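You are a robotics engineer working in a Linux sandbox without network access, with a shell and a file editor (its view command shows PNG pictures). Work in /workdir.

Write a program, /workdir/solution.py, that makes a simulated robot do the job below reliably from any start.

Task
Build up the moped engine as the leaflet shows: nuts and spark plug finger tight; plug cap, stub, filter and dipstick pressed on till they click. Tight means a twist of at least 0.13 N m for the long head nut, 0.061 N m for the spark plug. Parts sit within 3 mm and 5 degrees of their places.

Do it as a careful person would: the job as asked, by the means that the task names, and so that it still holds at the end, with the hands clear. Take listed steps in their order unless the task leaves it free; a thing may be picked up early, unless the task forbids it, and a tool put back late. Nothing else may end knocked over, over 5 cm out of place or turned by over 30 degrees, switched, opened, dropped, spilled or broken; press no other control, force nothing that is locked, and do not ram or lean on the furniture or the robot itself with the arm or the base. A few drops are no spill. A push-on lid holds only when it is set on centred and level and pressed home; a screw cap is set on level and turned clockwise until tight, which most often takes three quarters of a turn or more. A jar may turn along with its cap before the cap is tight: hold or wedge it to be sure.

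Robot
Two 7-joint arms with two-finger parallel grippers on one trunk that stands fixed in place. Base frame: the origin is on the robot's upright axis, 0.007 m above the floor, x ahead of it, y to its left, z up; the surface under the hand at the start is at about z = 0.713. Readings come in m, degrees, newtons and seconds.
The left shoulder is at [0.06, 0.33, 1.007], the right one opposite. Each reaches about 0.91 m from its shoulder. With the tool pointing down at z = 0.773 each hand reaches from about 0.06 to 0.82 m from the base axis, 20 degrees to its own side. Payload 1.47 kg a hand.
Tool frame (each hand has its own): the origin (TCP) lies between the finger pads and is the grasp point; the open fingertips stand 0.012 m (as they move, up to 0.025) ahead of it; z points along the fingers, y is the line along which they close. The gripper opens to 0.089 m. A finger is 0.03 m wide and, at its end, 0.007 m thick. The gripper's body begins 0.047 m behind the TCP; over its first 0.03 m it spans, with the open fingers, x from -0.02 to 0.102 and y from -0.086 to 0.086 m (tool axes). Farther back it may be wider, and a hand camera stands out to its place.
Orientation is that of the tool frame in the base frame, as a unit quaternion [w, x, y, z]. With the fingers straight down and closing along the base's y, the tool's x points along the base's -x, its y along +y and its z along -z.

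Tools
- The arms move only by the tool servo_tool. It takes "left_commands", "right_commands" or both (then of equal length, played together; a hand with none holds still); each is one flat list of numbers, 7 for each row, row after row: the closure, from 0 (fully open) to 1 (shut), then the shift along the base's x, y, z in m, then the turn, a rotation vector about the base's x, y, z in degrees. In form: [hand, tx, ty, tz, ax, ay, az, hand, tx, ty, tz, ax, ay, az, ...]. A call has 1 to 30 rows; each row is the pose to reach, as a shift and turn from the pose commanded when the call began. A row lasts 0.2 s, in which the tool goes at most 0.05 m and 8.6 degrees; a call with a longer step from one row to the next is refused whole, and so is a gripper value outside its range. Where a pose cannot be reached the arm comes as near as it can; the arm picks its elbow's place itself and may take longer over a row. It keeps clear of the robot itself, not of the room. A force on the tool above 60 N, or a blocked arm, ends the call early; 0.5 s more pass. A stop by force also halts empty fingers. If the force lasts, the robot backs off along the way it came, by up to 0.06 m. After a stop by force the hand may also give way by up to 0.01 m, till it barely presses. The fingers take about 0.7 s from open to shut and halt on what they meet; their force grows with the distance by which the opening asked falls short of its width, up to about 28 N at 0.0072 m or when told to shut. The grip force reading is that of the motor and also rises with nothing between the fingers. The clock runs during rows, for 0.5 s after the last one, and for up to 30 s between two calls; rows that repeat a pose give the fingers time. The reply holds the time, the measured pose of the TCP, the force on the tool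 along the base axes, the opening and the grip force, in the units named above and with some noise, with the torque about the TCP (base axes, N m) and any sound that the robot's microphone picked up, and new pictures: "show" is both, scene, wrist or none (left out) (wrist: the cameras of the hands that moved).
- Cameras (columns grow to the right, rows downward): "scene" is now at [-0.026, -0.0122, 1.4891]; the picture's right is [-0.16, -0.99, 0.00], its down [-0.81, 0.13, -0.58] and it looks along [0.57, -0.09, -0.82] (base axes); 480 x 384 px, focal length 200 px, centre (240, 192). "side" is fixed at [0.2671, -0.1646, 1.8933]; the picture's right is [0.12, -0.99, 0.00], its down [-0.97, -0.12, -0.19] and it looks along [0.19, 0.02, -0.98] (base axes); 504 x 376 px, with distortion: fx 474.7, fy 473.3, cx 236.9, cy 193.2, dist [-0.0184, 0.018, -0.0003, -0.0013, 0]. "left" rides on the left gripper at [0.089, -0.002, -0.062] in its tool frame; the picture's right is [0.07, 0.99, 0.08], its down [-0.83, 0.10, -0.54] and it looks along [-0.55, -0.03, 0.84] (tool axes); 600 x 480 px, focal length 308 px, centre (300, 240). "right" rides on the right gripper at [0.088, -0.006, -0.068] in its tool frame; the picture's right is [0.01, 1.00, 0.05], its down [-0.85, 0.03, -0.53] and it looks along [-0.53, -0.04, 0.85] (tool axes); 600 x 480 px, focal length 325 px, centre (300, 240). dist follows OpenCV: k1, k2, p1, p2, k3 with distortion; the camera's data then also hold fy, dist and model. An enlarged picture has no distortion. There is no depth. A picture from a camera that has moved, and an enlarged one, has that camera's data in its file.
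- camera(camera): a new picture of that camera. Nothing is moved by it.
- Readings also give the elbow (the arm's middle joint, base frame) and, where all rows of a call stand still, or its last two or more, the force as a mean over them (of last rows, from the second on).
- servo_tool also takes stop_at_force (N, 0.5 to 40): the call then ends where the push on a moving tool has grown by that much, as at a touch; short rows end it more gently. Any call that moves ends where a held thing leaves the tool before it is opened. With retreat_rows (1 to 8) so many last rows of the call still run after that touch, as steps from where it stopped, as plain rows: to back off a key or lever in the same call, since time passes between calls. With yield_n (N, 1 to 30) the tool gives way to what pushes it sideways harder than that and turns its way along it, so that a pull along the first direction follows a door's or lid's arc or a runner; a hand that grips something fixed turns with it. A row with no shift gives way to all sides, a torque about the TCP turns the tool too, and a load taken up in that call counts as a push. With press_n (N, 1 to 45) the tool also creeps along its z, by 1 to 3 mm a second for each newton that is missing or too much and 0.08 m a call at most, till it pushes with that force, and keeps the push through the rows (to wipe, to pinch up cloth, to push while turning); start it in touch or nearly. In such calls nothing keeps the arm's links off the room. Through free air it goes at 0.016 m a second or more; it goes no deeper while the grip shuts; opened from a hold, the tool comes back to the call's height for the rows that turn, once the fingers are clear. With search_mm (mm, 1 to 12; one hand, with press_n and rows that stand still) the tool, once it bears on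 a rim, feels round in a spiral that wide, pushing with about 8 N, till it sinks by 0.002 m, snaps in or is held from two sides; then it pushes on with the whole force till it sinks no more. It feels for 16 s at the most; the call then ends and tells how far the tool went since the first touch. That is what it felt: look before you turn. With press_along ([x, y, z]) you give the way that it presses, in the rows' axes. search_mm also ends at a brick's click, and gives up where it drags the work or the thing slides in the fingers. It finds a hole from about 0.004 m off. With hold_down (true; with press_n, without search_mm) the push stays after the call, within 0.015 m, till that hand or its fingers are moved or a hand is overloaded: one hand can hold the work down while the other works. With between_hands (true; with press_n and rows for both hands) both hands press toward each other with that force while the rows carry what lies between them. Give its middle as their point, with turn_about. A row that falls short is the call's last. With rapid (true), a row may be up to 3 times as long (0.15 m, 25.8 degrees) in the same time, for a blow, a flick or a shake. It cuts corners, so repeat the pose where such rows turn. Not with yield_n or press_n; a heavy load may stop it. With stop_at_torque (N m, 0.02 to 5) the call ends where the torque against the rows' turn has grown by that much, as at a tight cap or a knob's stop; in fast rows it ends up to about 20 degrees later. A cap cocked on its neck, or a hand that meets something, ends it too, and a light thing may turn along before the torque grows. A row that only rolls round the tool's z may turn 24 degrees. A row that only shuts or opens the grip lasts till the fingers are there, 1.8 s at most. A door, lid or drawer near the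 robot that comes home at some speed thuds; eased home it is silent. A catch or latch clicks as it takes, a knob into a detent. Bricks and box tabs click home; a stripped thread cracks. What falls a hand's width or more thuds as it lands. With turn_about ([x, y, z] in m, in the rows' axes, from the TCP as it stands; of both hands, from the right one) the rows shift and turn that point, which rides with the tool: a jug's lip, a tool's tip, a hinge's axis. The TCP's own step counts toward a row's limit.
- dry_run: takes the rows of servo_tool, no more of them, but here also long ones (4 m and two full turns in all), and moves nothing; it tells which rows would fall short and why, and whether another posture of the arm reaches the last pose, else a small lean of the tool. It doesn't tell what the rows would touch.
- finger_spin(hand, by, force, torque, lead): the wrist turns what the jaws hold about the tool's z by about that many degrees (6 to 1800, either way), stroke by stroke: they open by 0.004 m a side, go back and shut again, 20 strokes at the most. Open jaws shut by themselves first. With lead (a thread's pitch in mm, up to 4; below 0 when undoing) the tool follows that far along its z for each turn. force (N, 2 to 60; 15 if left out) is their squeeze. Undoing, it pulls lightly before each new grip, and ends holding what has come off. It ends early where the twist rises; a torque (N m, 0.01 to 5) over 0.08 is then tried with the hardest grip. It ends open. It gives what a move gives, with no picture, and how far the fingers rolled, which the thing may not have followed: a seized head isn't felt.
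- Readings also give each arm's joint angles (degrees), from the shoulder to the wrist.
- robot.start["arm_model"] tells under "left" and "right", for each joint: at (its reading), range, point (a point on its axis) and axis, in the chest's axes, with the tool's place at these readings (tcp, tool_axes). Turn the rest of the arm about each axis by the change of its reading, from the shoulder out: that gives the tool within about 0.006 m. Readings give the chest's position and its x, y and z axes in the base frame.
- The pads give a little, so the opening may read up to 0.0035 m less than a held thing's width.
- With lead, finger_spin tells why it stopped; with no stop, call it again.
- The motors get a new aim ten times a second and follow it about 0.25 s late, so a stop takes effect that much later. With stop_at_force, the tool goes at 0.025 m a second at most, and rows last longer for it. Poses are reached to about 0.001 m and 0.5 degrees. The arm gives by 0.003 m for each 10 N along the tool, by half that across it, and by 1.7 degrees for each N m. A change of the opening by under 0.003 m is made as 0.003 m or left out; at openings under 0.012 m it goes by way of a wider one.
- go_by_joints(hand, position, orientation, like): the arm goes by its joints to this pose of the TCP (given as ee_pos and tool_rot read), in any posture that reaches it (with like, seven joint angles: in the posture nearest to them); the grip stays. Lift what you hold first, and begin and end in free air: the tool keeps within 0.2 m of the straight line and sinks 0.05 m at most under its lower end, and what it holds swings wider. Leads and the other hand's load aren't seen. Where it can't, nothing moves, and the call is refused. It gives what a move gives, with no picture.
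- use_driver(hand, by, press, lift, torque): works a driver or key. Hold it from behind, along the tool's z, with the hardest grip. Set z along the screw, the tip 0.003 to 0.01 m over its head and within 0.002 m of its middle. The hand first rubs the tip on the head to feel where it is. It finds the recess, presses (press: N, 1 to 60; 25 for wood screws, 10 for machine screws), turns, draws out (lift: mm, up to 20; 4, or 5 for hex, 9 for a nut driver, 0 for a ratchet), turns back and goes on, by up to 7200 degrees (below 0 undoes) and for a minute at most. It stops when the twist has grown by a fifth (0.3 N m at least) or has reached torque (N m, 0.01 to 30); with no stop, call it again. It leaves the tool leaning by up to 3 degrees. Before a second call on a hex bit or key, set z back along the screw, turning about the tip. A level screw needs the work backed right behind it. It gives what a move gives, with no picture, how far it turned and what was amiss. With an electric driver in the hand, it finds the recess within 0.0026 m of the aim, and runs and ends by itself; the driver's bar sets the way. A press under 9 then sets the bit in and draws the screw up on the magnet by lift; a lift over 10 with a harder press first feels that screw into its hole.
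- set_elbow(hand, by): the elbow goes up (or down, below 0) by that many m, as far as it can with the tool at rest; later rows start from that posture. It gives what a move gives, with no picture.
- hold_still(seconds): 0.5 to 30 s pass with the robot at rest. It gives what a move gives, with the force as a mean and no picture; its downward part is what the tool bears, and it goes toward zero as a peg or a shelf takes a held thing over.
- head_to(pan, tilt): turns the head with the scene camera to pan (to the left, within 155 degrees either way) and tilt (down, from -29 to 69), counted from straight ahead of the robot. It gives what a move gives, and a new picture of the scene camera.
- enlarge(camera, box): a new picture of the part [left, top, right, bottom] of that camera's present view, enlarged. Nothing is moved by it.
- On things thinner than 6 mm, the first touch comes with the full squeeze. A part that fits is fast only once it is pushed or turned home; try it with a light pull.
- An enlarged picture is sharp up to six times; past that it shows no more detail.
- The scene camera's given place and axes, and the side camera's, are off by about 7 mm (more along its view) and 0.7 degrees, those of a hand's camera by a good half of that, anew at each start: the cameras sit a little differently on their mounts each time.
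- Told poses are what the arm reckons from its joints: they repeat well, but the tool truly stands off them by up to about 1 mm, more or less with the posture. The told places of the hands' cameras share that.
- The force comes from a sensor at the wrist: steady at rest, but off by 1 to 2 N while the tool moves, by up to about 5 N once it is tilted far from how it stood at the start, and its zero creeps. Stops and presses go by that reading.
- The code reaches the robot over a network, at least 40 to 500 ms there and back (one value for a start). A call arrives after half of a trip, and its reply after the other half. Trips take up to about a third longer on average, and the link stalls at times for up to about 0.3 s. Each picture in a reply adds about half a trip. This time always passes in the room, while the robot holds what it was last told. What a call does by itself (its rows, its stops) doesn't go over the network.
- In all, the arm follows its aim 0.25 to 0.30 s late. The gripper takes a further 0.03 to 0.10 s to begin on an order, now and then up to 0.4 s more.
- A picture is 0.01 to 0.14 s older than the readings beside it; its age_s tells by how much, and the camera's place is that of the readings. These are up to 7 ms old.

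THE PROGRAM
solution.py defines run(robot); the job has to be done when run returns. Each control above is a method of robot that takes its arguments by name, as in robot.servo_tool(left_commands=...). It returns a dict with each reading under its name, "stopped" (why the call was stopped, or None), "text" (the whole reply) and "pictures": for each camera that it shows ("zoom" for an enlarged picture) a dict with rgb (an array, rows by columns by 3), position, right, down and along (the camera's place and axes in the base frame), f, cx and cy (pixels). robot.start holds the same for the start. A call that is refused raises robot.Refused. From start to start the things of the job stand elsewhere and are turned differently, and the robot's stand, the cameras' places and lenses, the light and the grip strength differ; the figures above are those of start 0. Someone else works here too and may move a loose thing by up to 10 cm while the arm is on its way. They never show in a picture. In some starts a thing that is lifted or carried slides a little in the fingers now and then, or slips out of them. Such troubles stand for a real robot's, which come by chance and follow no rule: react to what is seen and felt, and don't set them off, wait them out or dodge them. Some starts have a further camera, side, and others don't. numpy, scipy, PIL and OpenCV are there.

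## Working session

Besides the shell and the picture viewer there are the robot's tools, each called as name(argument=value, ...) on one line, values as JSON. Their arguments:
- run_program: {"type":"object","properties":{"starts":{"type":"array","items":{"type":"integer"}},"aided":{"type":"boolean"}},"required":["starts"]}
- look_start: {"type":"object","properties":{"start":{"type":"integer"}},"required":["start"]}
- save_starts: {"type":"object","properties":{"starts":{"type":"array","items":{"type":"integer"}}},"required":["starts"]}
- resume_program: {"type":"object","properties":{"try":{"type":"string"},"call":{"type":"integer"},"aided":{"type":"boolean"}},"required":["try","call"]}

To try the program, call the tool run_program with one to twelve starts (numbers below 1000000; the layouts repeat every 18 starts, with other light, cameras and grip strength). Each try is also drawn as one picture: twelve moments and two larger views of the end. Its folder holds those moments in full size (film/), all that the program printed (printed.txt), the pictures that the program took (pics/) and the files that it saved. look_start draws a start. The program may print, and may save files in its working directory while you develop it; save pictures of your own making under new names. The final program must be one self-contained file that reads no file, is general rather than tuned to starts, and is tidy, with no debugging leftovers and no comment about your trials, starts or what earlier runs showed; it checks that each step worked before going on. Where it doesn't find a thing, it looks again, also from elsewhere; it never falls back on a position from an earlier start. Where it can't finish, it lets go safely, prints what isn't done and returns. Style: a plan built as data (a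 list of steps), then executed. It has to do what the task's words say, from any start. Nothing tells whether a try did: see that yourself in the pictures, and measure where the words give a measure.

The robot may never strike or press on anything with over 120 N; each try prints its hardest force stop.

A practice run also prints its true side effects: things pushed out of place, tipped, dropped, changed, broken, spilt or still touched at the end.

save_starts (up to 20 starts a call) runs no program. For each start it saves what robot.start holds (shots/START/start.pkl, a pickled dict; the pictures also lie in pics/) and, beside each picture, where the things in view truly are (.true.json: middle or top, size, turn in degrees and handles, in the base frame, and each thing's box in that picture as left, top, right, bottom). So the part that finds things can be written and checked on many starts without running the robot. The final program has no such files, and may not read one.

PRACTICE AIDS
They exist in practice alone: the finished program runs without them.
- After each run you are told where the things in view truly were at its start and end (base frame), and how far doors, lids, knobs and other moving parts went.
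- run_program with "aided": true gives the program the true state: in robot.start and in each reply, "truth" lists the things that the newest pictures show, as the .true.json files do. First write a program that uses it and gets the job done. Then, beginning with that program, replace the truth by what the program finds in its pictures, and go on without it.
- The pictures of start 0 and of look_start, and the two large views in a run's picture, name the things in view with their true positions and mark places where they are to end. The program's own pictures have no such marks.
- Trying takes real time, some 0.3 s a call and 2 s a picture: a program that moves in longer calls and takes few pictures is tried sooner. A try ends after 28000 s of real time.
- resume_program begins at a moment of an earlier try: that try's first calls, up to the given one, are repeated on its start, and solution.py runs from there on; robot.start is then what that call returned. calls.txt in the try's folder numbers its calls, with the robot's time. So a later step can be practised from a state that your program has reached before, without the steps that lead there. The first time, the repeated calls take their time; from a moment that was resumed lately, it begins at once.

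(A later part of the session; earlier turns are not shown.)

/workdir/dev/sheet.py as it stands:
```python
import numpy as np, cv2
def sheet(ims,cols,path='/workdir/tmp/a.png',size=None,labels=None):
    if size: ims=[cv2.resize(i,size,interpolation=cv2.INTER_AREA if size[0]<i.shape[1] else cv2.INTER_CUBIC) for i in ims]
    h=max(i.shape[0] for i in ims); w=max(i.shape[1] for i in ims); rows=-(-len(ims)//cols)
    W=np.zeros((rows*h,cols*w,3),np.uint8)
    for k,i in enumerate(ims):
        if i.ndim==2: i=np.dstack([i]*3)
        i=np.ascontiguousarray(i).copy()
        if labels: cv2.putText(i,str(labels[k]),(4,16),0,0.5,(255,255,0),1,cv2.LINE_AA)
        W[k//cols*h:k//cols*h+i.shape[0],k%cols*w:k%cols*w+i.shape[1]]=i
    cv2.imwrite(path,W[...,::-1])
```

run_program(starts=[108,109,111,112,113,117,118,120])

```text
start 108: the program ran to its end; ended at 1941 s after 668 calls; force stops 0; side effects: none; picture: runs/040_start108/film.png
truly, at the start (base frame, m): base gasket middle [0.379, 0.221, 0.729], turned 72.0 degrees; finned cylinder barrel middle [0.395, -0.002, 0.747], turned 68.0 degrees; copper head gasket middle [0.362, 0.108, 0.729], turned -100.0 degrees; cylinder head middle [0.551, 0.169, 0.73], turned 130.0 degrees; thick washer middle [0.354, -0.354, 0.732], turned -71.0 degrees; thick washer middle [0.358, -0.401, 0.732], turned -102.0 degrees; thick washer middle [0.36, -0.449, 0.732], turned -68.0 degrees; thick washer middle [0.362, -0.497, 0.732], turned -72.0 degrees; long head nut middle [0.501, -0.26, 0.72], turned 113.0 degrees; long head nut middle [0.423, -0.149, 0.72], turned -57.0 degrees; long head nut middle [0.657, -0.553, 0.72], turned -27.0 degrees; long head nut middle [0.395, -0.22, 0.72], turned -37.0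 degrees; spark plug middle [0.539, -0.503, 0.722], turned 178.0 degrees; spark plug cap middle [0.346, -0.248, 0.724], turned 56.0 degrees; intake stub middle [0.69, -0.128, 0.728], turned -50.0 degrees; air filter middle [0.626, -0.27, 0.737], turned 147.0 degrees
truly, at the end (base frame, m): base gasket middle [0.539, -0.06, 0.818], turned 87.0 degrees; finned cylinder barrel middle [0.539, -0.061, 0.853], turned 88.0 degrees; cylinder head middle [0.539, -0.06, 0.906], turned 88.0 degrees; thick washer middle [0.515, -0.084, 0.914], turned 172.0 degrees; thick washer middle [0.563, -0.036, 0.914], turned -132.0 degrees; thick washer middle [0.561, -0.086, 0.914], turned -115.0 degrees; thick washer middle [0.517, -0.035, 0.914], turned -92.0 degrees; long head nut middle [0.517, -0.035, 0.93], turned 136.0 degrees; long head nut middle [0.561, -0.086, 0.93], turned -7.0 degrees; long head nut middle [0.515, -0.085, 0.93], turned 133.0 degrees; long head nut middle [0.563, -0.036, 0.93], turned -14.0 degrees; spark plug middle [0.539, -0.06, 0.934], turned -47.0 degrees; spark plug cap middle [0.539, -0.06, 0.973], turned -62.0 degrees; intake stub middle [0.535, -0.15, 0.812], turned -22.0 degrees; air filter middle [0.535, -0.15, 0.841], turned -180.0 degrees; oil dipstick middle [0.533, -0.206, 0.801], turned -50.0 degrees
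Setback: the fingers did not get the head nut.
The engine is built up.

start 109: the program ran to its end; ended at 1556 s after 861 calls; force stops 0; side effects: none; picture: runs/040_start109/film.png
truly, at the start (base frame, m): base gasket middle [0.307, 0.076, 0.733], turned 108.0 degrees; finned cylinder barrel middle [0.43, 0.151, 0.749], turned -53.0 degrees; copper head gasket middle [0.307, 0.188, 0.733], turned 70.0 degrees; cylinder head middle [0.513, 0.287, 0.732], turned 152.0 degrees; thick washer middle [0.271, -0.205, 0.734], turned -57.0 degrees; thick washer middle [0.275, -0.253, 0.734], turned 84.0 degrees; thick washer middle [0.278, -0.3, 0.734], turned -103.0 degrees; thick washer middle [0.282, -0.348, 0.734], turned -70.0 degrees; long head nut middle [0.561, -0.231, 0.722], turned 142.0 degrees; long head nut middle [0.314, -0.019, 0.722], turned 25.0 degrees; long head nut middle [0.605, -0.21, 0.722], turned 96.0 degrees; long head nut middle [0.537, -0.176, 0.722], turned -124.0 degrees; spark plug middle [0.574, -0.01, 0.724], turned 72.0 degrees; spark plug cap middle [0.55, 0.094, 0.726], turned -102.0 degrees; intake stub middle [0.244, -0.037, 0.73], turned 101.0 degrees; air filter middle [0.581, -0.101, 0.739], turned 18.0 degrees
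truly, at the end (base frame, m): base gasket middle [0.428, 0.034, 0.82], turned 91.0 degrees; finned cylinder barrel middle [0.428, 0.034, 0.855], turned -89.0 degrees; copper head gasket middle [0.428, 0.034, 0.891], turned 91.0 degrees; cylinder head middle [0.486, 0.294, 0.746], turned 121.0 degrees; thick washer middle [0.271, -0.205, 0.734], turned -57.0 degrees; thick washer middle [0.275, -0.253, 0.734], turned 84.0 degrees; thick washer middle [0.278, -0.3, 0.734], turned -103.0 degrees; thick washer middle [0.282, -0.348, 0.734], turned -70.0 degrees; long head nut middle [0.561, -0.231, 0.722], turned 142.0 degrees; long head nut middle [0.314, -0.019, 0.722], turned 25.0 degrees; long head nut middle [0.605, -0.21, 0.722], turned 96.0 degrees; long head nut middle [0.537, -0.176, 0.722], turned -124.0 degrees; spark plug middle [0.574, -0.01, 0.724], turned 72.0 degrees; spark plug cap middle [0.55, 0.094, 0.726], turned -102.0 degrees; intake stub middle [0.244, -0.037, 0.73], turned 101.0 degrees; air filter middle [0.581, -0.101, 0.739], turned 18.0 degrees
Setback: the cylinder head slipped out.
Setback: the cylinder head slipped out.
Setback: the cylinder head slipped out.
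Setback: no cylinder head is to be seen.
Setback: no cylinder head is to be seen.
Setback: no cylinder head is to be seen.
Setback: no cylinder head is to be seen.
Setback: no cylinder head is to be seen.
Setback: no cylinder head is to be seen.
Setback: no cylinder head is to be seen.
Setback: no cylinder head is to be seen.
Setback: no cylinder head is to be seen.
Setback: no cylinder head is to be seen.
Setback: no cylinder head is to be seen.
Stopped: no cylinder head is to be seen. Not done: cylinder head, washer, washer, washer, washer, head nut, head nut, head nut, head nut, spark plug, plug cap, intake stub, dipstick, air filter.

start 111: the program ran to its end; ended at 1502 s after 821 calls; force stops 0; side effects: none; picture: runs/040_start111/film.png
truly, at the start (base frame, m): base gasket middle [0.286, 0.458, 0.73], turned 93.0 degrees; finned cylinder barrel middle [0.439, 0.486, 0.748], turned 66.0 degrees; copper head gasket middle [0.31, 0.35, 0.73], turned -78.0 degrees; cylinder head middle [0.549, 0.489, 0.731], turned -174.0 degrees; thick washer middle [0.354, -0.11, 0.733], turned 106.0 degrees; thick washer middle [0.358, -0.155, 0.733], turned -90.0 degrees; thick washer middle [0.365, -0.201, 0.733], turned -71.0 degrees; thick washer middle [0.369, -0.248, 0.733], turned 78.0 degrees; long head nut middle [0.599, 0.207, 0.721], turned 38.0 degrees; long head nut middle [0.744, -0.059, 0.721], turned 135.0 degrees; long head nut middle [0.34, 0.037, 0.721], turned -45.0 degrees; long head nut middle [0.295, 0.246, 0.721], turned -44.0 degrees; spark plug middle [0.259, -0.035, 0.723], turned -126.0 degrees; spark plug cap middle [0.523, -0.012, 0.725], turned -153.0 degrees; intake stub middle [0.629, -0.073, 0.729], turned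 24.0 degrees; air filter middle [0.569, 0.077, 0.738], turned -65.0 degrees
truly, at the end (base frame, m): base gasket middle [0.468, 0.226, 0.817], turned 92.0 degrees; finned cylinder barrel middle [0.307, 0.509, 0.745], turned 76.0 degrees; copper head gasket middle [0.305, 0.349, 0.73], turned -67.0 degrees; cylinder head middle [0.549, 0.489, 0.731], turned -174.0 degrees; thick washer middle [0.354, -0.11, 0.733], turned 106.0 degrees; thick washer middle [0.358, -0.155, 0.733], turned -90.0 degrees; thick washer middle [0.365, -0.201, 0.733], turned -71.0 degrees; thick washer middle [0.369, -0.248, 0.733], turned 78.0 degrees; long head nut middle [0.599, 0.207, 0.721], turned 38.0 degrees; long head nut middle [0.744, -0.059, 0.721], turned 135.0 degrees; long head nut middle [0.34, 0.037, 0.721], turned -45.0 degrees; long head nut middle [0.295, 0.246, 0.721], turned -44.0 degrees; spark plug middle [0.259, -0.035, 0.723], turned -126.0 degrees; spark plug cap middle [0.523, -0.012, 0.725], turned -153.0 degrees; intake stub middle [0.629, -0.073, 0.729], turned 24.0 degrees; air filter middle [0.569, 0.077, 0.738], turned -65.0 degrees
Setback: the cylinder barrel slipped out.
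Setback: no cylinder barrel is to be seen.
Setback: no cylinder barrel is to be seen.
Setback: no cylinder barrel is to be seen.
Setback: no cylinder barrel is to be seen.
Setback: no cylinder barrel is to be seen.
Setback: no cylinder barrel is to be seen.
Setback: no cylinder barrel is to be seen.
Setback: the left arm has no free way.
Setback: no cylinder barrel is to be seen.
Setback: no cylinder barrel is to be seen.
Setback: no cylinder barrel is to be seen.
Setback: no cylinder barrel is to be seen.
Setback: no cylinder barrel is to be seen.
Stopped: no cylinder barrel is to be seen. Not done: cylinder barrel, copper head gasket, cylinder head, washer, washer, washer, washer, head nut, head nut, head nut, head nut, spark plug, plug cap, intake stub, dipstick, air filter.

start 112: the program ran to its end; ended at 1935 s after 631 calls; force stops 0; side effects: none; picture: runs/040_start112/film.png
truly, at the start (base frame, m): base gasket middle [0.452, -0.048, 0.735], turned 82.0 degrees; finned cylinder barrel middle [0.459, 0.064, 0.75], turned -119.0 degrees; copper head gasket middle [0.451, -0.157, 0.735], turned -81.0 degrees; cylinder head middle [0.648, 0.425, 0.734], turned -110.0 degrees; thick washer middle [0.445, 0.316, 0.736], turned 94.0 degrees; thick washer middle [0.436, 0.274, 0.736], turned 98.0 degrees; thick washer middle [0.427, 0.233, 0.736], turned -94.0 degrees; thick washer middle [0.42, 0.189, 0.736], turned 63.0 degrees; long head nut middle [0.728, -0.098, 0.725], turned -142.0 degrees; long head nut middle [0.525, -0.163, 0.725], turned -88.0 degrees; long head nut middle [0.667, -0.348, 0.725], turned 21.0 degrees; long head nut middle [0.745, -0.185, 0.725], turned -55.0 degrees; spark plug middle [0.459, -0.328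, 0.727], turned 135.0 degrees; spark plug cap middle [0.586, -0.323, 0.729], turned -174.0 degrees; intake stub middle [0.666, -0.138, 0.733], turned 69.0 degrees; air filter middle [0.705, 0.111, 0.741], turned -93.0 degrees
truly, at the end (base frame, m): base gasket middle [0.595, 0.103, 0.814], turned 96.0 degrees; finned cylinder barrel middle [0.594, 0.104, 0.845], turned -84.0 degrees; copper head gasket middle [0.594, 0.104, 0.877], turned -84.0 degrees; cylinder head middle [0.593, 0.104, 0.892], turned -84.0 degrees; thick washer middle [0.571, 0.124, 0.9], turned 118.0 degrees; thick washer middle [0.612, 0.128, 0.9], turned -1.0 degrees; thick washer middle [0.575, 0.079, 0.9], turned 137.0 degrees; long head nut middle [0.571, 0.124, 0.914], turned 102.0 degrees; long head nut middle [0.576, 0.079, 0.914], turned -16.0 degrees; long head nut middle [0.612, 0.128, 0.914], turned 73.0 degrees; long head nut middle [0.617, 0.083, 0.914], turned -27.0 degrees; spark plug middle [0.593, 0.104, 0.918], turned -152.0 degrees; spark plug cap middle [0.594, 0.104, 0.952], turned 173.0 degrees; intake stub middle [0.602, 0.024, 0.808], turned 68.0 degrees; air filter middle [0.602, 0.024, 0.835], turned 91.0 degrees; oil dipstick middle [0.608, -0.027, 0.798], turned -84.0 degrees
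The engine is built up.

start 113: the program ran to its end; ended at 1818 s after 678 calls; force stops 0; side effects: none; picture: runs/040_start113/film.png
truly, at the start (base frame, m): base gasket middle [0.325, 0.4, 0.734], turned -88.0 degrees; finned cylinder barrel middle [0.525, 0.297, 0.749], turned 117.0 degrees; copper head gasket middle [0.353, 0.303, 0.734], turned -76.0 degrees; cylinder head middle [0.55, 0.458, 0.733], turned -18.0 degrees; thick washer middle [0.38, -0.114, 0.734], turned 120.0 degrees; thick washer middle [0.379, -0.157, 0.734], turned -90.0 degrees; thick washer middle [0.378, -0.201, 0.734], turned -82.0 degrees; thick washer middle [0.377, -0.244, 0.734], turned 70.0 degrees; long head nut middle [0.329, 0.162, 0.724], turned -172.0 degrees; long head nut middle [0.318, -0.007, 0.724], turned -134.0 degrees; long head nut middle [0.43, -0.276, 0.724], turned 137.0 degrees; long head nut middle [0.313, -0.203, 0.724], turned 50.0 degrees; spark plug middle [0.364, 0.063, 0.725], turned -144.0 degrees; spark plug cap middle [0.464, -0.314, 0.727], turned -8.0 degrees; intake stub middle [0.559, -0.33, 0.731], turned -89.0 degrees; air filter middle [0.6, 0.04, 0.739], turned 58.0 degrees
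truly, at the end (base frame, m): base gasket middle [0.491, 0.165, 0.813], turned -86.0 degrees; finned cylinder barrel middle [0.49, 0.166, 0.845], turned 95.0 degrees; copper head gasket middle [0.491, 0.167, 0.876], turned -86.0 degrees; cylinder head middle [0.49, 0.166, 0.892], turned -86.0 degrees; long head nut middle [0.509, 0.189, 0.914], turned -12.0 degrees; long head nut middle [0.468, 0.187, 0.914], turned -10.0 degrees; long head nut middle [0.471, 0.141, 0.914], turned -72.0 degrees; long head nut middle [0.512, 0.144, 0.914], turned 131.0 degrees; spark plug middle [0.49, 0.166, 0.918], turned 30.0 degrees; spark plug cap middle [0.49, 0.166, 0.953], turned -68.0 degrees; intake stub middle [0.495, 0.084, 0.807], turned -122.0 degrees; air filter middle [0.495, 0.084, 0.834], turned -24.0 degrees; oil dipstick middle [0.499, 0.033, 0.797], turned -62.0 degrees; gasket rest middle [0.339, 0.35, 0.725], turned -77.0 degrees
Setback: the cylinder barrel has been moved.
The engine is built up.

start 117: the program ran to its end; ended at 2426 s after 884 calls; force stops 0; side effects: none; picture: runs/040_start117/film.png
truly, at the start (base frame, m): base gasket middle [0.493, -0.323, 0.743], turned 100.0 degrees; finned cylinder barrel middle [0.472, 0.03, 0.758], turned -175.0 degrees; copper head gasket middle [0.467, -0.219, 0.743], turned -80.0 degrees; cylinder head middle [0.723, 0.374, 0.741], turned -146.0 degrees; thick washer middle [0.587, 0.368, 0.743], turned 53.0 degrees; thick washer middle [0.564, 0.327, 0.743], turned 40.0 degrees; thick washer middle [0.542, 0.285, 0.743], turned 63.0 degrees; thick washer middle [0.521, 0.245, 0.743], turned -114.0 degrees; long head nut middle [0.76, -0.297, 0.732], turned -63.0 degrees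; long head nut middle [0.571, -0.408, 0.732], turned 64.0 degrees; long head nut middle [0.433, -0.454, 0.732], turned 154.0 degrees; long head nut middle [0.73, -0.485, 0.732], turned 46.0 degrees; spark plug middle [0.444, -0.128, 0.734], turned -12.0 degrees; spark plug cap middle [0.724, -0.363, 0.735], turned 16.0 degrees; intake stub middle [0.451, -0.05, 0.74], turned -164.0 degrees; air filter middle [0.655, -0.264, 0.748], turned 157.0 degrees
truly, at the end (base frame, m): base gasket middle [0.632, 0.007, 0.826], turned -96.0 degrees; finned cylinder barrel middle [0.632, 0.008, 0.859], turned -96.0 degrees; copper head gasket middle [0.632, 0.007, 0.893], turned -96.0 degrees; cylinder head middle [0.632, 0.007, 0.91], turned 84.0 degrees; thick washer middle [0.612, 0.035, 0.918], turned 3.0 degrees; thick washer middle [0.651, -0.018, 0.918], turned 53.0 degrees; thick washer middle [0.656, 0.029, 0.918], turned 81.0 degrees; thick washer middle [0.607, -0.013, 0.918], turned -80.0 degrees; long head nut middle [0.613, 0.035, 0.933], turned -176.0 degrees; long head nut middle [0.656, 0.03, 0.933], turned -127.0 degrees; long head nut middle [0.607, -0.013, 0.933], turned 72.0 degrees; long head nut middle [0.651, -0.018, 0.933], turned 80.0 degrees; spark plug middle [0.632, 0.007, 0.937], turned -150.0 degrees; spark plug cap middle [0.635, 0.008, 0.974], turned 60.0 degrees; intake stub middle [0.622, -0.077, 0.82], turned 129.0 degrees; air filter middle [0.622, -0.077, 0.848], turned 178.0 degrees
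Setback: the head nut has been moved.
Setback: the plug cap has not clicked.
Setback: the plug cap has not clicked.
Setback: the plug cap has not clicked.
Setback: the plug cap is not on its seat.
Setback: the plug cap is not on its seat.
Setback: the plug cap is not on its seat.
The engine is built up.

start 118: the program ran to its end; ended at 1802 s after 654 calls; force stops 0; side effects: none; picture: runs/040_start118/film.png
truly, at the start (base frame, m): base gasket middle [0.442, 0.165, 0.736], turned -48.0 degrees; finned cylinder barrel middle [0.7, 0.463, 0.75], turned -159.0 degrees; copper head gasket middle [0.418, 0.268, 0.736], turned -90.0 degrees; cylinder head middle [0.665, 0.283, 0.734], turned 6.0 degrees; thick washer middle [0.475, -0.198, 0.736], turned 66.0 degrees; thick washer middle [0.477, -0.241, 0.736], turned -101.0 degrees; thick washer middle [0.48, -0.284, 0.736], turned -104.0 degrees; thick washer middle [0.48, -0.328, 0.736], turned 106.0 degrees; long head nut middle [0.458, 0.076, 0.725], turned 89.0 degrees; long head nut middle [0.544, -0.104, 0.725], turned -151.0 degrees; long head nut middle [0.72, 0.093, 0.725], turned 18.0 degrees; long head nut middle [0.777, -0.373, 0.725], turned -97.0 degrees; spark plug middle [0.739, -0.182, 0.727], turned 88.0 degrees; spark plug cap middle [0.531, -0.292, 0.729], turned 141.0 degrees; intake stub middle [0.77, -0.091, 0.733], turned -79.0 degrees; air filter middle [0.483, -0.033, 0.741], turned -37.0 degrees
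truly, at the end (base frame, m): base gasket middle [0.629, 0.033, 0.814], turned -85.0 degrees; finned cylinder barrel middle [0.629, 0.033, 0.846], turned 94.0 degrees; copper head gasket middle [0.628, 0.033, 0.877], turned -86.0 degrees; cylinder head middle [0.628, 0.033, 0.893], turned -86.0 degrees; long head nut middle [0.647, 0.057, 0.915], turned 24.0 degrees; long head nut middle [0.606, 0.053, 0.915], turned 55.0 degrees; long head nut middle [0.651, 0.012, 0.915], turned -76.0 degrees; long head nut middle [0.61, 0.009, 0.915], turned -22.0 degrees; spark plug middle [0.628, 0.033, 0.919], turned -75.0 degrees; spark plug cap middle [0.628, 0.033, 0.953], turned -145.0 degrees; intake stub middle [0.635, -0.048, 0.808], turned -39.0 degrees; air filter middle [0.635, -0.048, 0.835], turned -109.0 degrees; oil dipstick middle [0.64, -0.098, 0.799], turned -86.0 degrees
Setback: the head nut has been moved.
The engine is built up.

start 120: the program ran to its end; ended at 2053 s after 722 calls; force stops 0; side effects: none; picture: runs/040_start120/film.png
truly, at the start (base frame, m): base gasket middle [0.37, 0.358, 0.732], turned -79.0 degrees; finned cylinder barrel middle [0.334, 0.015, 0.747], turned 173.0 degrees; copper head gasket middle [0.391, 0.248, 0.732], turned -79.0 degrees; cylinder head middle [0.604, 0.249, 0.731], turned -86.0 degrees; thick washer middle [0.271, -0.059, 0.733], turned -84.0 degrees; thick washer middle [0.276, -0.102, 0.733], turned -84.0 degrees; thick washer middle [0.28, -0.145, 0.733], turned -84.0 degrees; thick washer middle [0.285, -0.189, 0.733], turned -84.0 degrees; long head nut middle [0.633, 0.015, 0.722], turned -179.0 degrees; long head nut middle [0.507, -0.134, 0.722], turned 111.0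 degrees; long head nut middle [0.504, -0.222, 0.722], turned 132.0 degrees; long head nut middle [0.568, -0.122, 0.722], turned -6.0 degrees; spark plug middle [0.402, -0.417, 0.723], turned -166.0 degrees; spark plug cap middle [0.597, -0.032, 0.725], turned -112.0 degrees; intake stub middle [0.369, -0.074, 0.729], turned -76.0 degrees; air filter middle [0.593, -0.179, 0.737], turned -21.0 degrees
truly, at the end (base frame, m): base gasket middle [0.49, 0.071, 0.811], turned -96.0 degrees; finned cylinder barrel middle [0.49, 0.071, 0.843], turned -97.0 degrees; copper head gasket middle [0.489, 0.071, 0.874], turned -97.0 degrees; cylinder head middle [0.489, 0.071, 0.89], turned -97.0 degrees; long head nut middle [0.508, 0.047, 0.912], turned -130.0 degrees; long head nut middle [0.513, 0.092, 0.912], turned 122.0 degrees; long head nut middle [0.467, 0.052, 0.912], turned 12.0 degrees; long head nut middle [0.472, 0.097, 0.912], turned 97.0 degrees; spark plug middle [0.489, 0.071, 0.916], turned 61.0 degrees; spark plug cap middle [0.489, 0.071, 0.951], turned -64.0 degrees; intake stub middle [0.481, -0.009, 0.805], turned -20.0 degrees; air filter middle [0.481, -0.009, 0.832], turned -74.0 degrees; oil dipstick middle [0.475, -0.059, 0.795], turned -36.0 degrees
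Setback: the head nut slipped out.
The engine is built up.
```

```bash
cd /workdir && ls runs/040_start109 && ls runs/040_start109/pics | wc -l && head -5 runs/040_start109/calls.txt && grep -n -i -E "left the|slip|thud" runs/040_start109/calls.txt runs/040_start111/calls.txt | cut -c1-300 | head -20
```

```text
calls.txt
film
film.png
pics
printed.txt
solution.py
576
1 1.2 s head_to
2 5.0 s go_by_joints
3 8.6 s go_by_joints
4 10.4 s go_by_joints
5 11.5 s head_to
```

View /workdir/runs/040_start109/film.png

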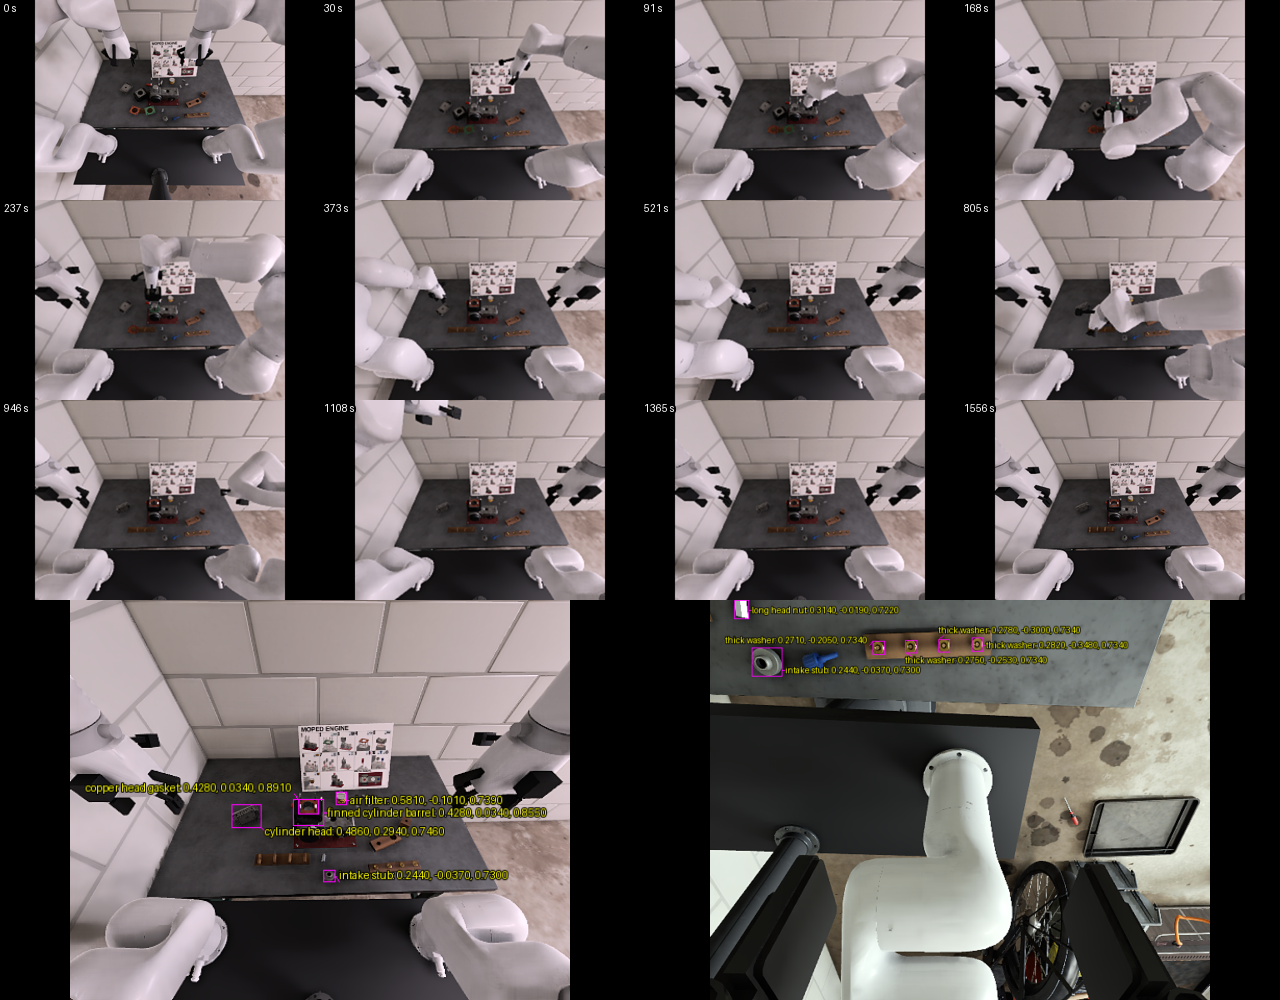

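```bash
cd /workdir && cat src/70_arm.py
```

```text
# ---------------------------------------------------------------- moving an arm

OPENING, SQUEEZE = 9 * MM, 12 * MM
LET_SLIP = "left the tool"
CHANCE = np.random.default_rng(0)


class Slipped(Trouble):
    """What the hand held has left it."""


class Refusal(Trouble):
    """The robot would not do as it was asked."""


def between(A, B, share):
    """The pose that far along the straight way from A to B."""
    change = Rotation.from_rotvec(share * turn_between(A, B), degrees=True).as_matrix()
    return pose(change @ A[:3, :3], A[:3, 3] + share * (B - A)[:3, 3])


def shortest_path(nodes, is_free):
    """The postures that lead from the first node to the second along free edges, if there are any."""
    lengths = abs(nodes[:, None] - nodes).max(2) + 0.2 * norm(nodes[:, None] - nodes, axis=2) + 40
    free, path = set(), [0]
    while path[-1] != 1:
        a, b = path[-1], dijkstra(lengths, indices=1, return_predecessors=True)[1][path[-1]]
        if b < 0:
            return []
        if (a, b) in free or is_free(np.linspace(nodes[a], nodes[b], int(lengths[a, b] / 5))):
            free.add((a, b))
            path.append(b)
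        else:
            lengths[a, b] = lengths[b, a] = np.inf
            path = [0]
    return list(nodes[path[1:]])


def closure(gap):
    return float(np.clip(1 - gap / FULL_GAP, 0, 1))


class Arm:
    """One arm with its hand and camera: what it last read, and the ways to move it."""

    def __init__(self, robot, bench, name):
        self.robot, self.bench, self.name, self.side = robot, bench, name, 1 if name == "left" else -1
        start = robot.start
        self.chain = Chain(start["arm_model"][name], pose(np.transpose(start["chest axes"]), start["chest position"]))
        self.read(start)
        self.lens = start["pictures"][name]
        self.mounts, self.fix = [inv(self.tool) @ told_pose(self.lens)], np.eye(4)
        self.eye = tuple(self.mounts[0][:3, 3])
        self.aim, self.closure, self.parked = self.tool, closure(self.gap), self.bulk()
        self.held = self.grip = self.held_width = self.other = self.ground = None

    def read(self, reply):
        self.joints, self.force, self.torque, self.gap, (w, x, y, z), position = (
            np.array(reply[f"{self.name}_{key}"])[()]
            for key in ("joint angles", "wrist_force", "torque", "finger_gap", "tool_rot", "ee_pos"))
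        self.force = np.array(reply.get(f"{self.name}_mean force", self.force))
        self.tool = pose(Rotation.from_quat([x, y, z, w]).as_matrix(), position)
        for sound in re.findall("click|snap|pop", str(reply.get("heard"))):
            self.bench.clicked = sound != "pop"

    def call(self, control, aim=None, **arguments):
        """Runs a control and tells why it stopped early, if it did. Keeps track of the aim and of what is held."""
        try:
            reply = getattr(self.robot, control)(**arguments)
        except self.robot.Refused as refusal:
            raise Refusal(f"the {self.name} arm refused: {refusal}")
        self.read(reply)
        stopped = reply["stopped"] or ""
        if LET_SLIP in stopped:
            self.read(self.robot.hold_still(seconds=0.5))
        arrived = aim is not None and not stopped and norm((aim - self.tool)[:3, 3]) < 2 * MM
        self.aim = between(aim, self.tool, 0.4) if arrived else self.tool
        if self.held:
            self.held.pose = self.tool @ self.grip
            if self.gap < self.held_width - 5 * MM:
                part, self.held = self.held, None
                part.pose = raised(part.pose, self.bench.height - part.bottom)
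                raise Slipped(f"the {part.kind.name} slipped out")
        return stopped

    # ---- looking

    @property
    def mount(self):
        """The camera's told pose in the tool frame."""
        mounts = np.array(self.mounts)
        return pose(Rotation.from_matrix(mounts[:, :3, :3]).mean().as_matrix(), mounts[:, :3, 3].mean(0))

    def adjust(self, views, correction):
        """Corrects the camera's pose, for these views and all later ones."""
        self.fix = self.fix @ correction
        for view in views:
            view.camera = view.camera @ correction

    def look(self, points=None):
        """A view from where the hand is: the whole picture, or as much of it as shows the points."""
        if points is None:
            picture = self.robot.camera(camera=self.name)["pictures"][self.name]
        else:
            whole = View(self.lens, self.tool @ self.mount @ self.fix)
            pixels = whole.project(points)
            half = whole.size * np.clip((np.ptp(pixels, axis=0) / whole.size).max(), 0.2, 1) / 2
            middle = ((pixels.min(0) + pixels.max(0)) / 2).clip(half, whole.size - half)
            box = np.r_[middle - half, middle + half].round(2).tolist()
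            picture = self.robot.enlarge(camera=self.name, box=box)["pictures"]["zoom"]
        self.mounts.append(inv(self.tool) @ told_pose(picture))
        self.tool = told_pose(picture) @ inv(self.mount)
        fingers = Thing(finger_shape(self.gap), self.tool)
        return View(picture, told_pose(picture) @ self.fix, [fingers], None if points is None else self.ground)

    # ---- room to move

    def hand(self, gap, part=None, grip=None):
        """The hand, with a part in it, as balls in the tool frame."""
        group = hand_balls(round(gap, 4), self.eye)
        if part is None:
            return group
        load = balls(part.shape.corners.min(0) / MM, part.shape.corners.max(0) / MM + 8 * Z, 4)
        return np.r_[group, carried(grip[None], load)[0]]

    def bulk(self):
        """The arm with its hand, as it stands, as a few balls."""
        return np.r_[self.chain.links(self.joints[None])[0, :, :4], [[*apply(self.tool, -0.07 * Z), 0.11]]]

    def link_crowding(self, joints):
        """How near the arm's links come to the room and to the other, parked arm, for each link in each posture."""
        links, others = self.chain.links(joints), self.other.parked
        gaps = norm(links[:, :, None, :3] - others[:, :3], axis=3) - others[:, 3] - links[:, :, None, 3]
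        return np.maximum(self.bench.crowding(links, [self.held]), 1 - gaps.min(2) / 0.15)

    def postures(self, ways):
        """For each way, a list of tool poses, the easiest joint angles to begin it in, and how hard it is then."""
        ways = np.array(ways)
        index, first = self.chain.postures(ways[:, 0])
        joints, hardness = first, np.zeros(len(index))
        for k in range(ways.shape[1] if len(index) else 0):
            joints, reached = self.chain.solve(ways[index, k], joints)
            hardness = np.max([hardness, self.chain.strain(joints), self.link_crowding(joints).max(1), ~reached], 0)
        cost = np.where(hardness < 0.8, hardness ** 2, np.inf)
        cost += abs(first[:, 2]) / 500 + abs(first[:, 4]) / 1000 + abs(first - self.joints).max(1, initial=0) / 1500
        chosen, costs = np.zeros((len(ways), 7)), np.full(len(ways), np.inf)
        order = np.argsort(-cost)
        chosen[index[order]], costs[index[order]] = first[order], cost[order]
        return chosen, costs

    def costs(self, ways, gap, but=()):
        """How awkward each of the ways is for the hand, so far open, and for the arm; infinite if impossible."""
        ways, hand = np.array(ways), self.hand(gap)
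        costs, live = np.zeros(len(ways)), np.arange(len(ways))
        for poses in ways.transpose(1, 0, 2, 3)[::-1]:
            costs[live] = np.maximum(costs[live], self.bench.crowding(carried(poses[live], hand), but).max(1))
            live = live[costs[live] < 0.85]
        total = np.full(len(ways), np.inf)
        if len(live):
            total[live] = costs[live] ** 2 + self.postures(ways[live])[1]
        return total

    def lifted(self, joints):
        """Postures with the hand higher than in this one, and nearer to the shoulder where it has to be."""
        T = self.chain.forward(joints[None])[0][0]
        inward = unit((self.chain.shoulder - T[:3, 3]) * (1, 1, 0))
        found = []
        for rise in (0.06, 0.16, max(0.22, self.bench.height + 0.4 - T[2, 3])):
            targets = np.array([shift(rise * Z + by * inward) @ T for by in (0, 0.04, 0.1, 0.18, -0.08)])
            options, reached = self.chain.solve(targets, np.tile(joints, (len(targets), 1)), swivel=0)
            found += list(options[reached & (self.chain.strain(options) < 0.75)][:1])
        return found

    def route(self, goal):
        """Postures that lead to the goal through free air, with as much room as can be had."""
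        hand = self.hand(self.gap, self.held, self.grip).copy()
        hand[:, 4] = 50 * MM

        def crowding(joints):
            poses = self.chain.forward(joints)[0]
            return np.c_[self.link_crowding(joints), self.bench.crowding(carried(poses, hand), [self.held]).max(1)]

        ends = np.array([self.joints, goal])
        near, far = map(self.lifted, ends)
        nodes = [*ends, *near, *far]
        for one, other in itertools.permutations(near[-1:] + far[-1:], 2):
            nodes += [np.r_[one[:4], other[4:]], np.r_[other[0], one[1:]]]
        for end, swing in itertools.product(ends, (*ends[:, 0], 25, 50)):
            nodes.append(np.r_[swing, -30, 0, 115, end[4:]])
        at_ends = crowding(ends)
        for tolerable in (0.5, 0.6, 0.7) if at_ends[1].max() < 0.97 else ():
            allowed = np.maximum(at_ends.max(0) + 0.02, tolerable)
            path = shortest_path(np.array(nodes), lambda steps: (crowding(steps) <= allowed).all())
            if path:
                return path
            for end in ends:
                beside = end + CHANCE.normal(0, 15, (80, 7))
                beside = beside[self.chain.strain(beside) < 0.75]
                nodes += list(beside[np.argsort(crowding(beside).max(1) + crowding((beside + end) / 2).max(1))[:5]])
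        raise Trouble(f"the {self.name} arm has no free way")

    # ---- moves

    def swing(self, goal, splits=4):
        """Goes to a posture by the joints; in halves if that is refused or the tool would stray far on the way."""
        poses = self.chain.forward(np.linspace(self.joints, goal, 15))[0]
        places = poses[:, :3, 3]
        if (norm(places - np.linspace(places[0], places[-1], 15), axis=1).max() < 0.16
                and places[:, 2].min() > places[[0, -1], 2].min() - 0.035):
            x, y, z, w = Rotation.from_matrix(poses[-1, :3, :3]).as_quat().tolist()
            with suppress(Refusal):
                stopped = self.call("go_by_joints", poses[-1], hand=self.name, position=places[-1].tolist(),
                                    orientation=[w, x, y, z], like=goal.tolist())
                if LET_SLIP not in stopped:
                    return self.check(stopped)
        if not splits:
            raise Trouble(f"the {self.name} arm found no way")
        self.swing((self.joints + goal) / 2, splits - 1)
        self.swing(goal, splits - 1)

    def travel(self, *way):
        """Goes through free air to the first of these poses, in a posture that suits the later ones too."""
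        (goal,), (cost,) = self.postures([way])
        if np.isinf(cost):
            raise Trouble(f"the place is out of the {self.name} arm's reach")
        for joints in self.route(goal):
            self.swing(joints)

    def park(self):
        spot = shift(0.24, 0.32 * self.side, 1.15) @ turn(Z, 180) @ DOWN
        if norm(spot - self.tool) > 0.05:
            self.travel(spot)
        self.parked = self.bulk()

    def check(self, stopped):
        if stopped:
            raise Trouble(f"the {self.name} arm {stopped}")

    def servo(self, poses, **options):
        rows = [[self.closure, *(T - self.aim)[:3, 3], *turn_between(self.aim, T)] for T in poses]
        options[f"{self.name}_commands"] = np.ravel(rows).round(5).tolist()
        return self.call("servo_tool", poses[-1], **options)

    def straight(self, goal, speed, **options):
        """Goes straight to a pose, and on past a stop for a lost thing if nothing has been lost."""
        for _ in range(3):
            rows = max(norm((goal - self.aim)[:3, 3]) / (0.2 * speed), norm(turn_between(self.aim, goal)) / 7, 1)
            shares = np.linspace(0, 1, min(int(np.ceil(rows)), 30) + 1)[1:]
            stopped = self.servo([between(self.aim, goal, share) for share in shares], **options)
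            if LET_SLIP not in stopped:
                break
        return stopped

    def move(self, goal):
        self.check(self.straight(goal, 0.025, stop_at_force=15))

    def feel(self, goal, force=4, speed=0.025):
        """Goes straight toward a pose, and tells whether something was in the way."""
        return bool(self.straight(goal, speed, stop_at_force=force))

    def bear_down(self, force, rows, **options):
        """Creeps downward till the hand pushes with that force."""
        self.servo([self.aim] * rows, press_n=force, press_along=[0, 0, -1], **options)

    def shove(self, home):
        """Pushes down toward a pose, as hard as it takes, and eases off. Tells whether the hand has got there."""
        self.feel(raised(home, -4 * MM), 6, 0.012)
        for force in (12, 20, 28, 36, 45, 45):
            if (self.tool - home)[2, 3] > 1.5 * MM:
                self.bear_down(force, 15, yield_n=2)
                print("  shoved", force, ((self.tool - home)[:3, 3] / MM).round(1))  #D
        self.bear_down(3, 12, yield_n=2)
        print("  eased", ((self.tool - home)[:3, 3] / MM).round(1))  #D
        return abs((self.tool - home)[2, 3]) < 2.8 * MM

    def set_gap(self, gap):
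        self.closure = closure(gap)
        self.straight(self.aim, 1)

    def take(self, part):
        self.held, self.grip, self.held_width = part, inv(self.tool) @ part.pose, self.gap

    def release(self):
        self.held = None
        self.set_gap(self.held_width + OPENING)
```

```bash
cd /workdir && cat dev/show.py; grep -n hold_still runs/040_start109/calls.txt runs/040_start111/calls.txt; sed -n 130,215p runs/040_start109/calls.txt | tr '\n' ';'; ls runs/040_start109/pics | sed -n 1,140p | grep png | tr '\n' ' '
```

```text
"""show.py cols width files..."""
import sys,cv2; sys.path.insert(0,'/workdir/dev')
from sheet import sheet
c,w=int(sys.argv[1]),int(sys.argv[2]); F=sys.argv[3:]
sheet([cv2.imread(f)[...,::-1] for f in F],c,size=(w,w*4//5),labels=[f.split('start')[-1][:-4] for f in F])
runs/040_start109/calls.txt:168:168 346.4 s hold_still
runs/040_start109/calls.txt:170:170 348.5 s hold_still
runs/040_start109/calls.txt:188:188 372.9 s hold_still
runs/040_start109/calls.txt:205:205 396.8 s hold_still
runs/040_start111/calls.txt:111:111 249.7 s hold_still
130 279.4 s enlarge;131 281.4 s servo_tool;132 283.2 s servo_tool;133 284.3 s servo_tool;134 285.3 s servo_tool;135 287.4 s servo_tool;136 289.5 s go_by_joints;137 290.9 s go_by_joints;138 291.0 s enlarge;139 291.3 s enlarge;140 295.4 s servo_tool;141 296.9 s servo_tool;142 300.9 s servo_tool;143 301.1 s enlarge;144 302.3 s servo_tool;145 305.7 s servo_tool;146 307.1 s go_by_joints;147 308.1 s servo_tool;148 308.2 s enlarge;149 315.5 s servo_tool;150 318.5 s servo_tool;151 322.4 s servo_tool;152 322.5 s enlarge;153 324.2 s go_by_joints;154 326.0 s go_by_joints;155 327.0 s servo_tool;156 327.1 s enlarge;157 330.3 s go_by_joints;158 332.1 s go_by_joints;159 333.1 s servo_tool;160 335.4 s go_by_joints;161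 335.5 s enlarge;162 337.5 s servo_tool;163 339.3 s servo_tool;164 340.6 s servo_tool;165 341.8 s servo_tool;166 343.7 s servo_tool;167 345.3 s go_by_joints;168 346.4 s hold_still;169 347.4 s go_by_joints;170 348.5 s hold_still;171 350.6 s go_by_joints;172 352.8 s go_by_joints;173 353.9 s servo_tool;174 354.0 s enlarge;175 355.3 s go_by_joints;176 356.1 s servo_tool;177 356.2 s enlarge;178 358.2 s servo_tool;179 361.7 s go_by_joints;180 361.8 s enlarge;181 363.9 s servo_tool;182 365.8 s servo_tool;183 366.8 s servo_tool;184 367.9 s servo_tool;185 369.7 s servo_tool;186 370.9 s go_by_joints;187 371.8 s go_by_joints;188 372.9 s hold_still;189 374.6 s go_by_joints;190 376.3 s go_by_joints;191 377.4 s servo_tool;192 377.5 s enlarge;193 379.6 s go_by_joints;194 380.5 s servo_tool;195 380.6 s enlarge;196 383.2 s servo_tool;197 385.9 s go_by_joints;198 386.0 s enlarge;199 388.2 s servo_tool;200 390.0 s servo_tool;201 391.1 s servo_tool;202 392.1 s servo_tool;203 394.2 s servo_tool;204 395.7 s go_by_joints;205 396.8 s hold_still;206 398.4 s go_by_joints;207 399.5 s servo_tool;208 399.6 s enlarge;209 403.4 s go_by_joints;210 407.0 s go_by_joints;211 408.6 s servo_tool;212 408.7 s enlarge;213 411.8 s go_by_joints;214 413.6 s go_by_joints;215 414.8 s servo_tool;000_left.png 000_right.png 000_scene.png 000_side.png 001_scene.png 006_scene.png 011_right.png 015_right.png 017_right.png 019_right.png 022_right.png 024_right.png 027_right.png 029_right.png 035_left.png 039_left.png 041_left.png 044_left.png 046_left.png 049_left.png 052_left.png 054_left.png 067_zoom.png 071_zoom.png 080_zoom.png 081_zoom.png 086_zoom.png 095_right.png 097_right.png 111_zoom.png 118_zoom.png 123_zoom.png 132_zoom.png 133_zoom.png 138_zoom.png 144_zoom.png 149_zoom.png 153_zoom.png 156_zoom.png 165_zoom.png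 166_zoom.png 171_zoom.png 176_zoom.png 181_zoom.png 185_zoom.png 191_zoom.png 205_zoom.png 208_zoom.png 211_zoom.png 224_zoom.png 227_zoom.png 230_zoom.png 241_zoom.png 245_zoom.png 249_right.png 254_left.png 257_left.png 262_right.png 266_right.png 268_right.png 270_right.png 272_right.png 274_right.png 276_right.png 278_right.png 284_left.png 288_left.png 290_left.png 292_left.png 294_left.png 
```

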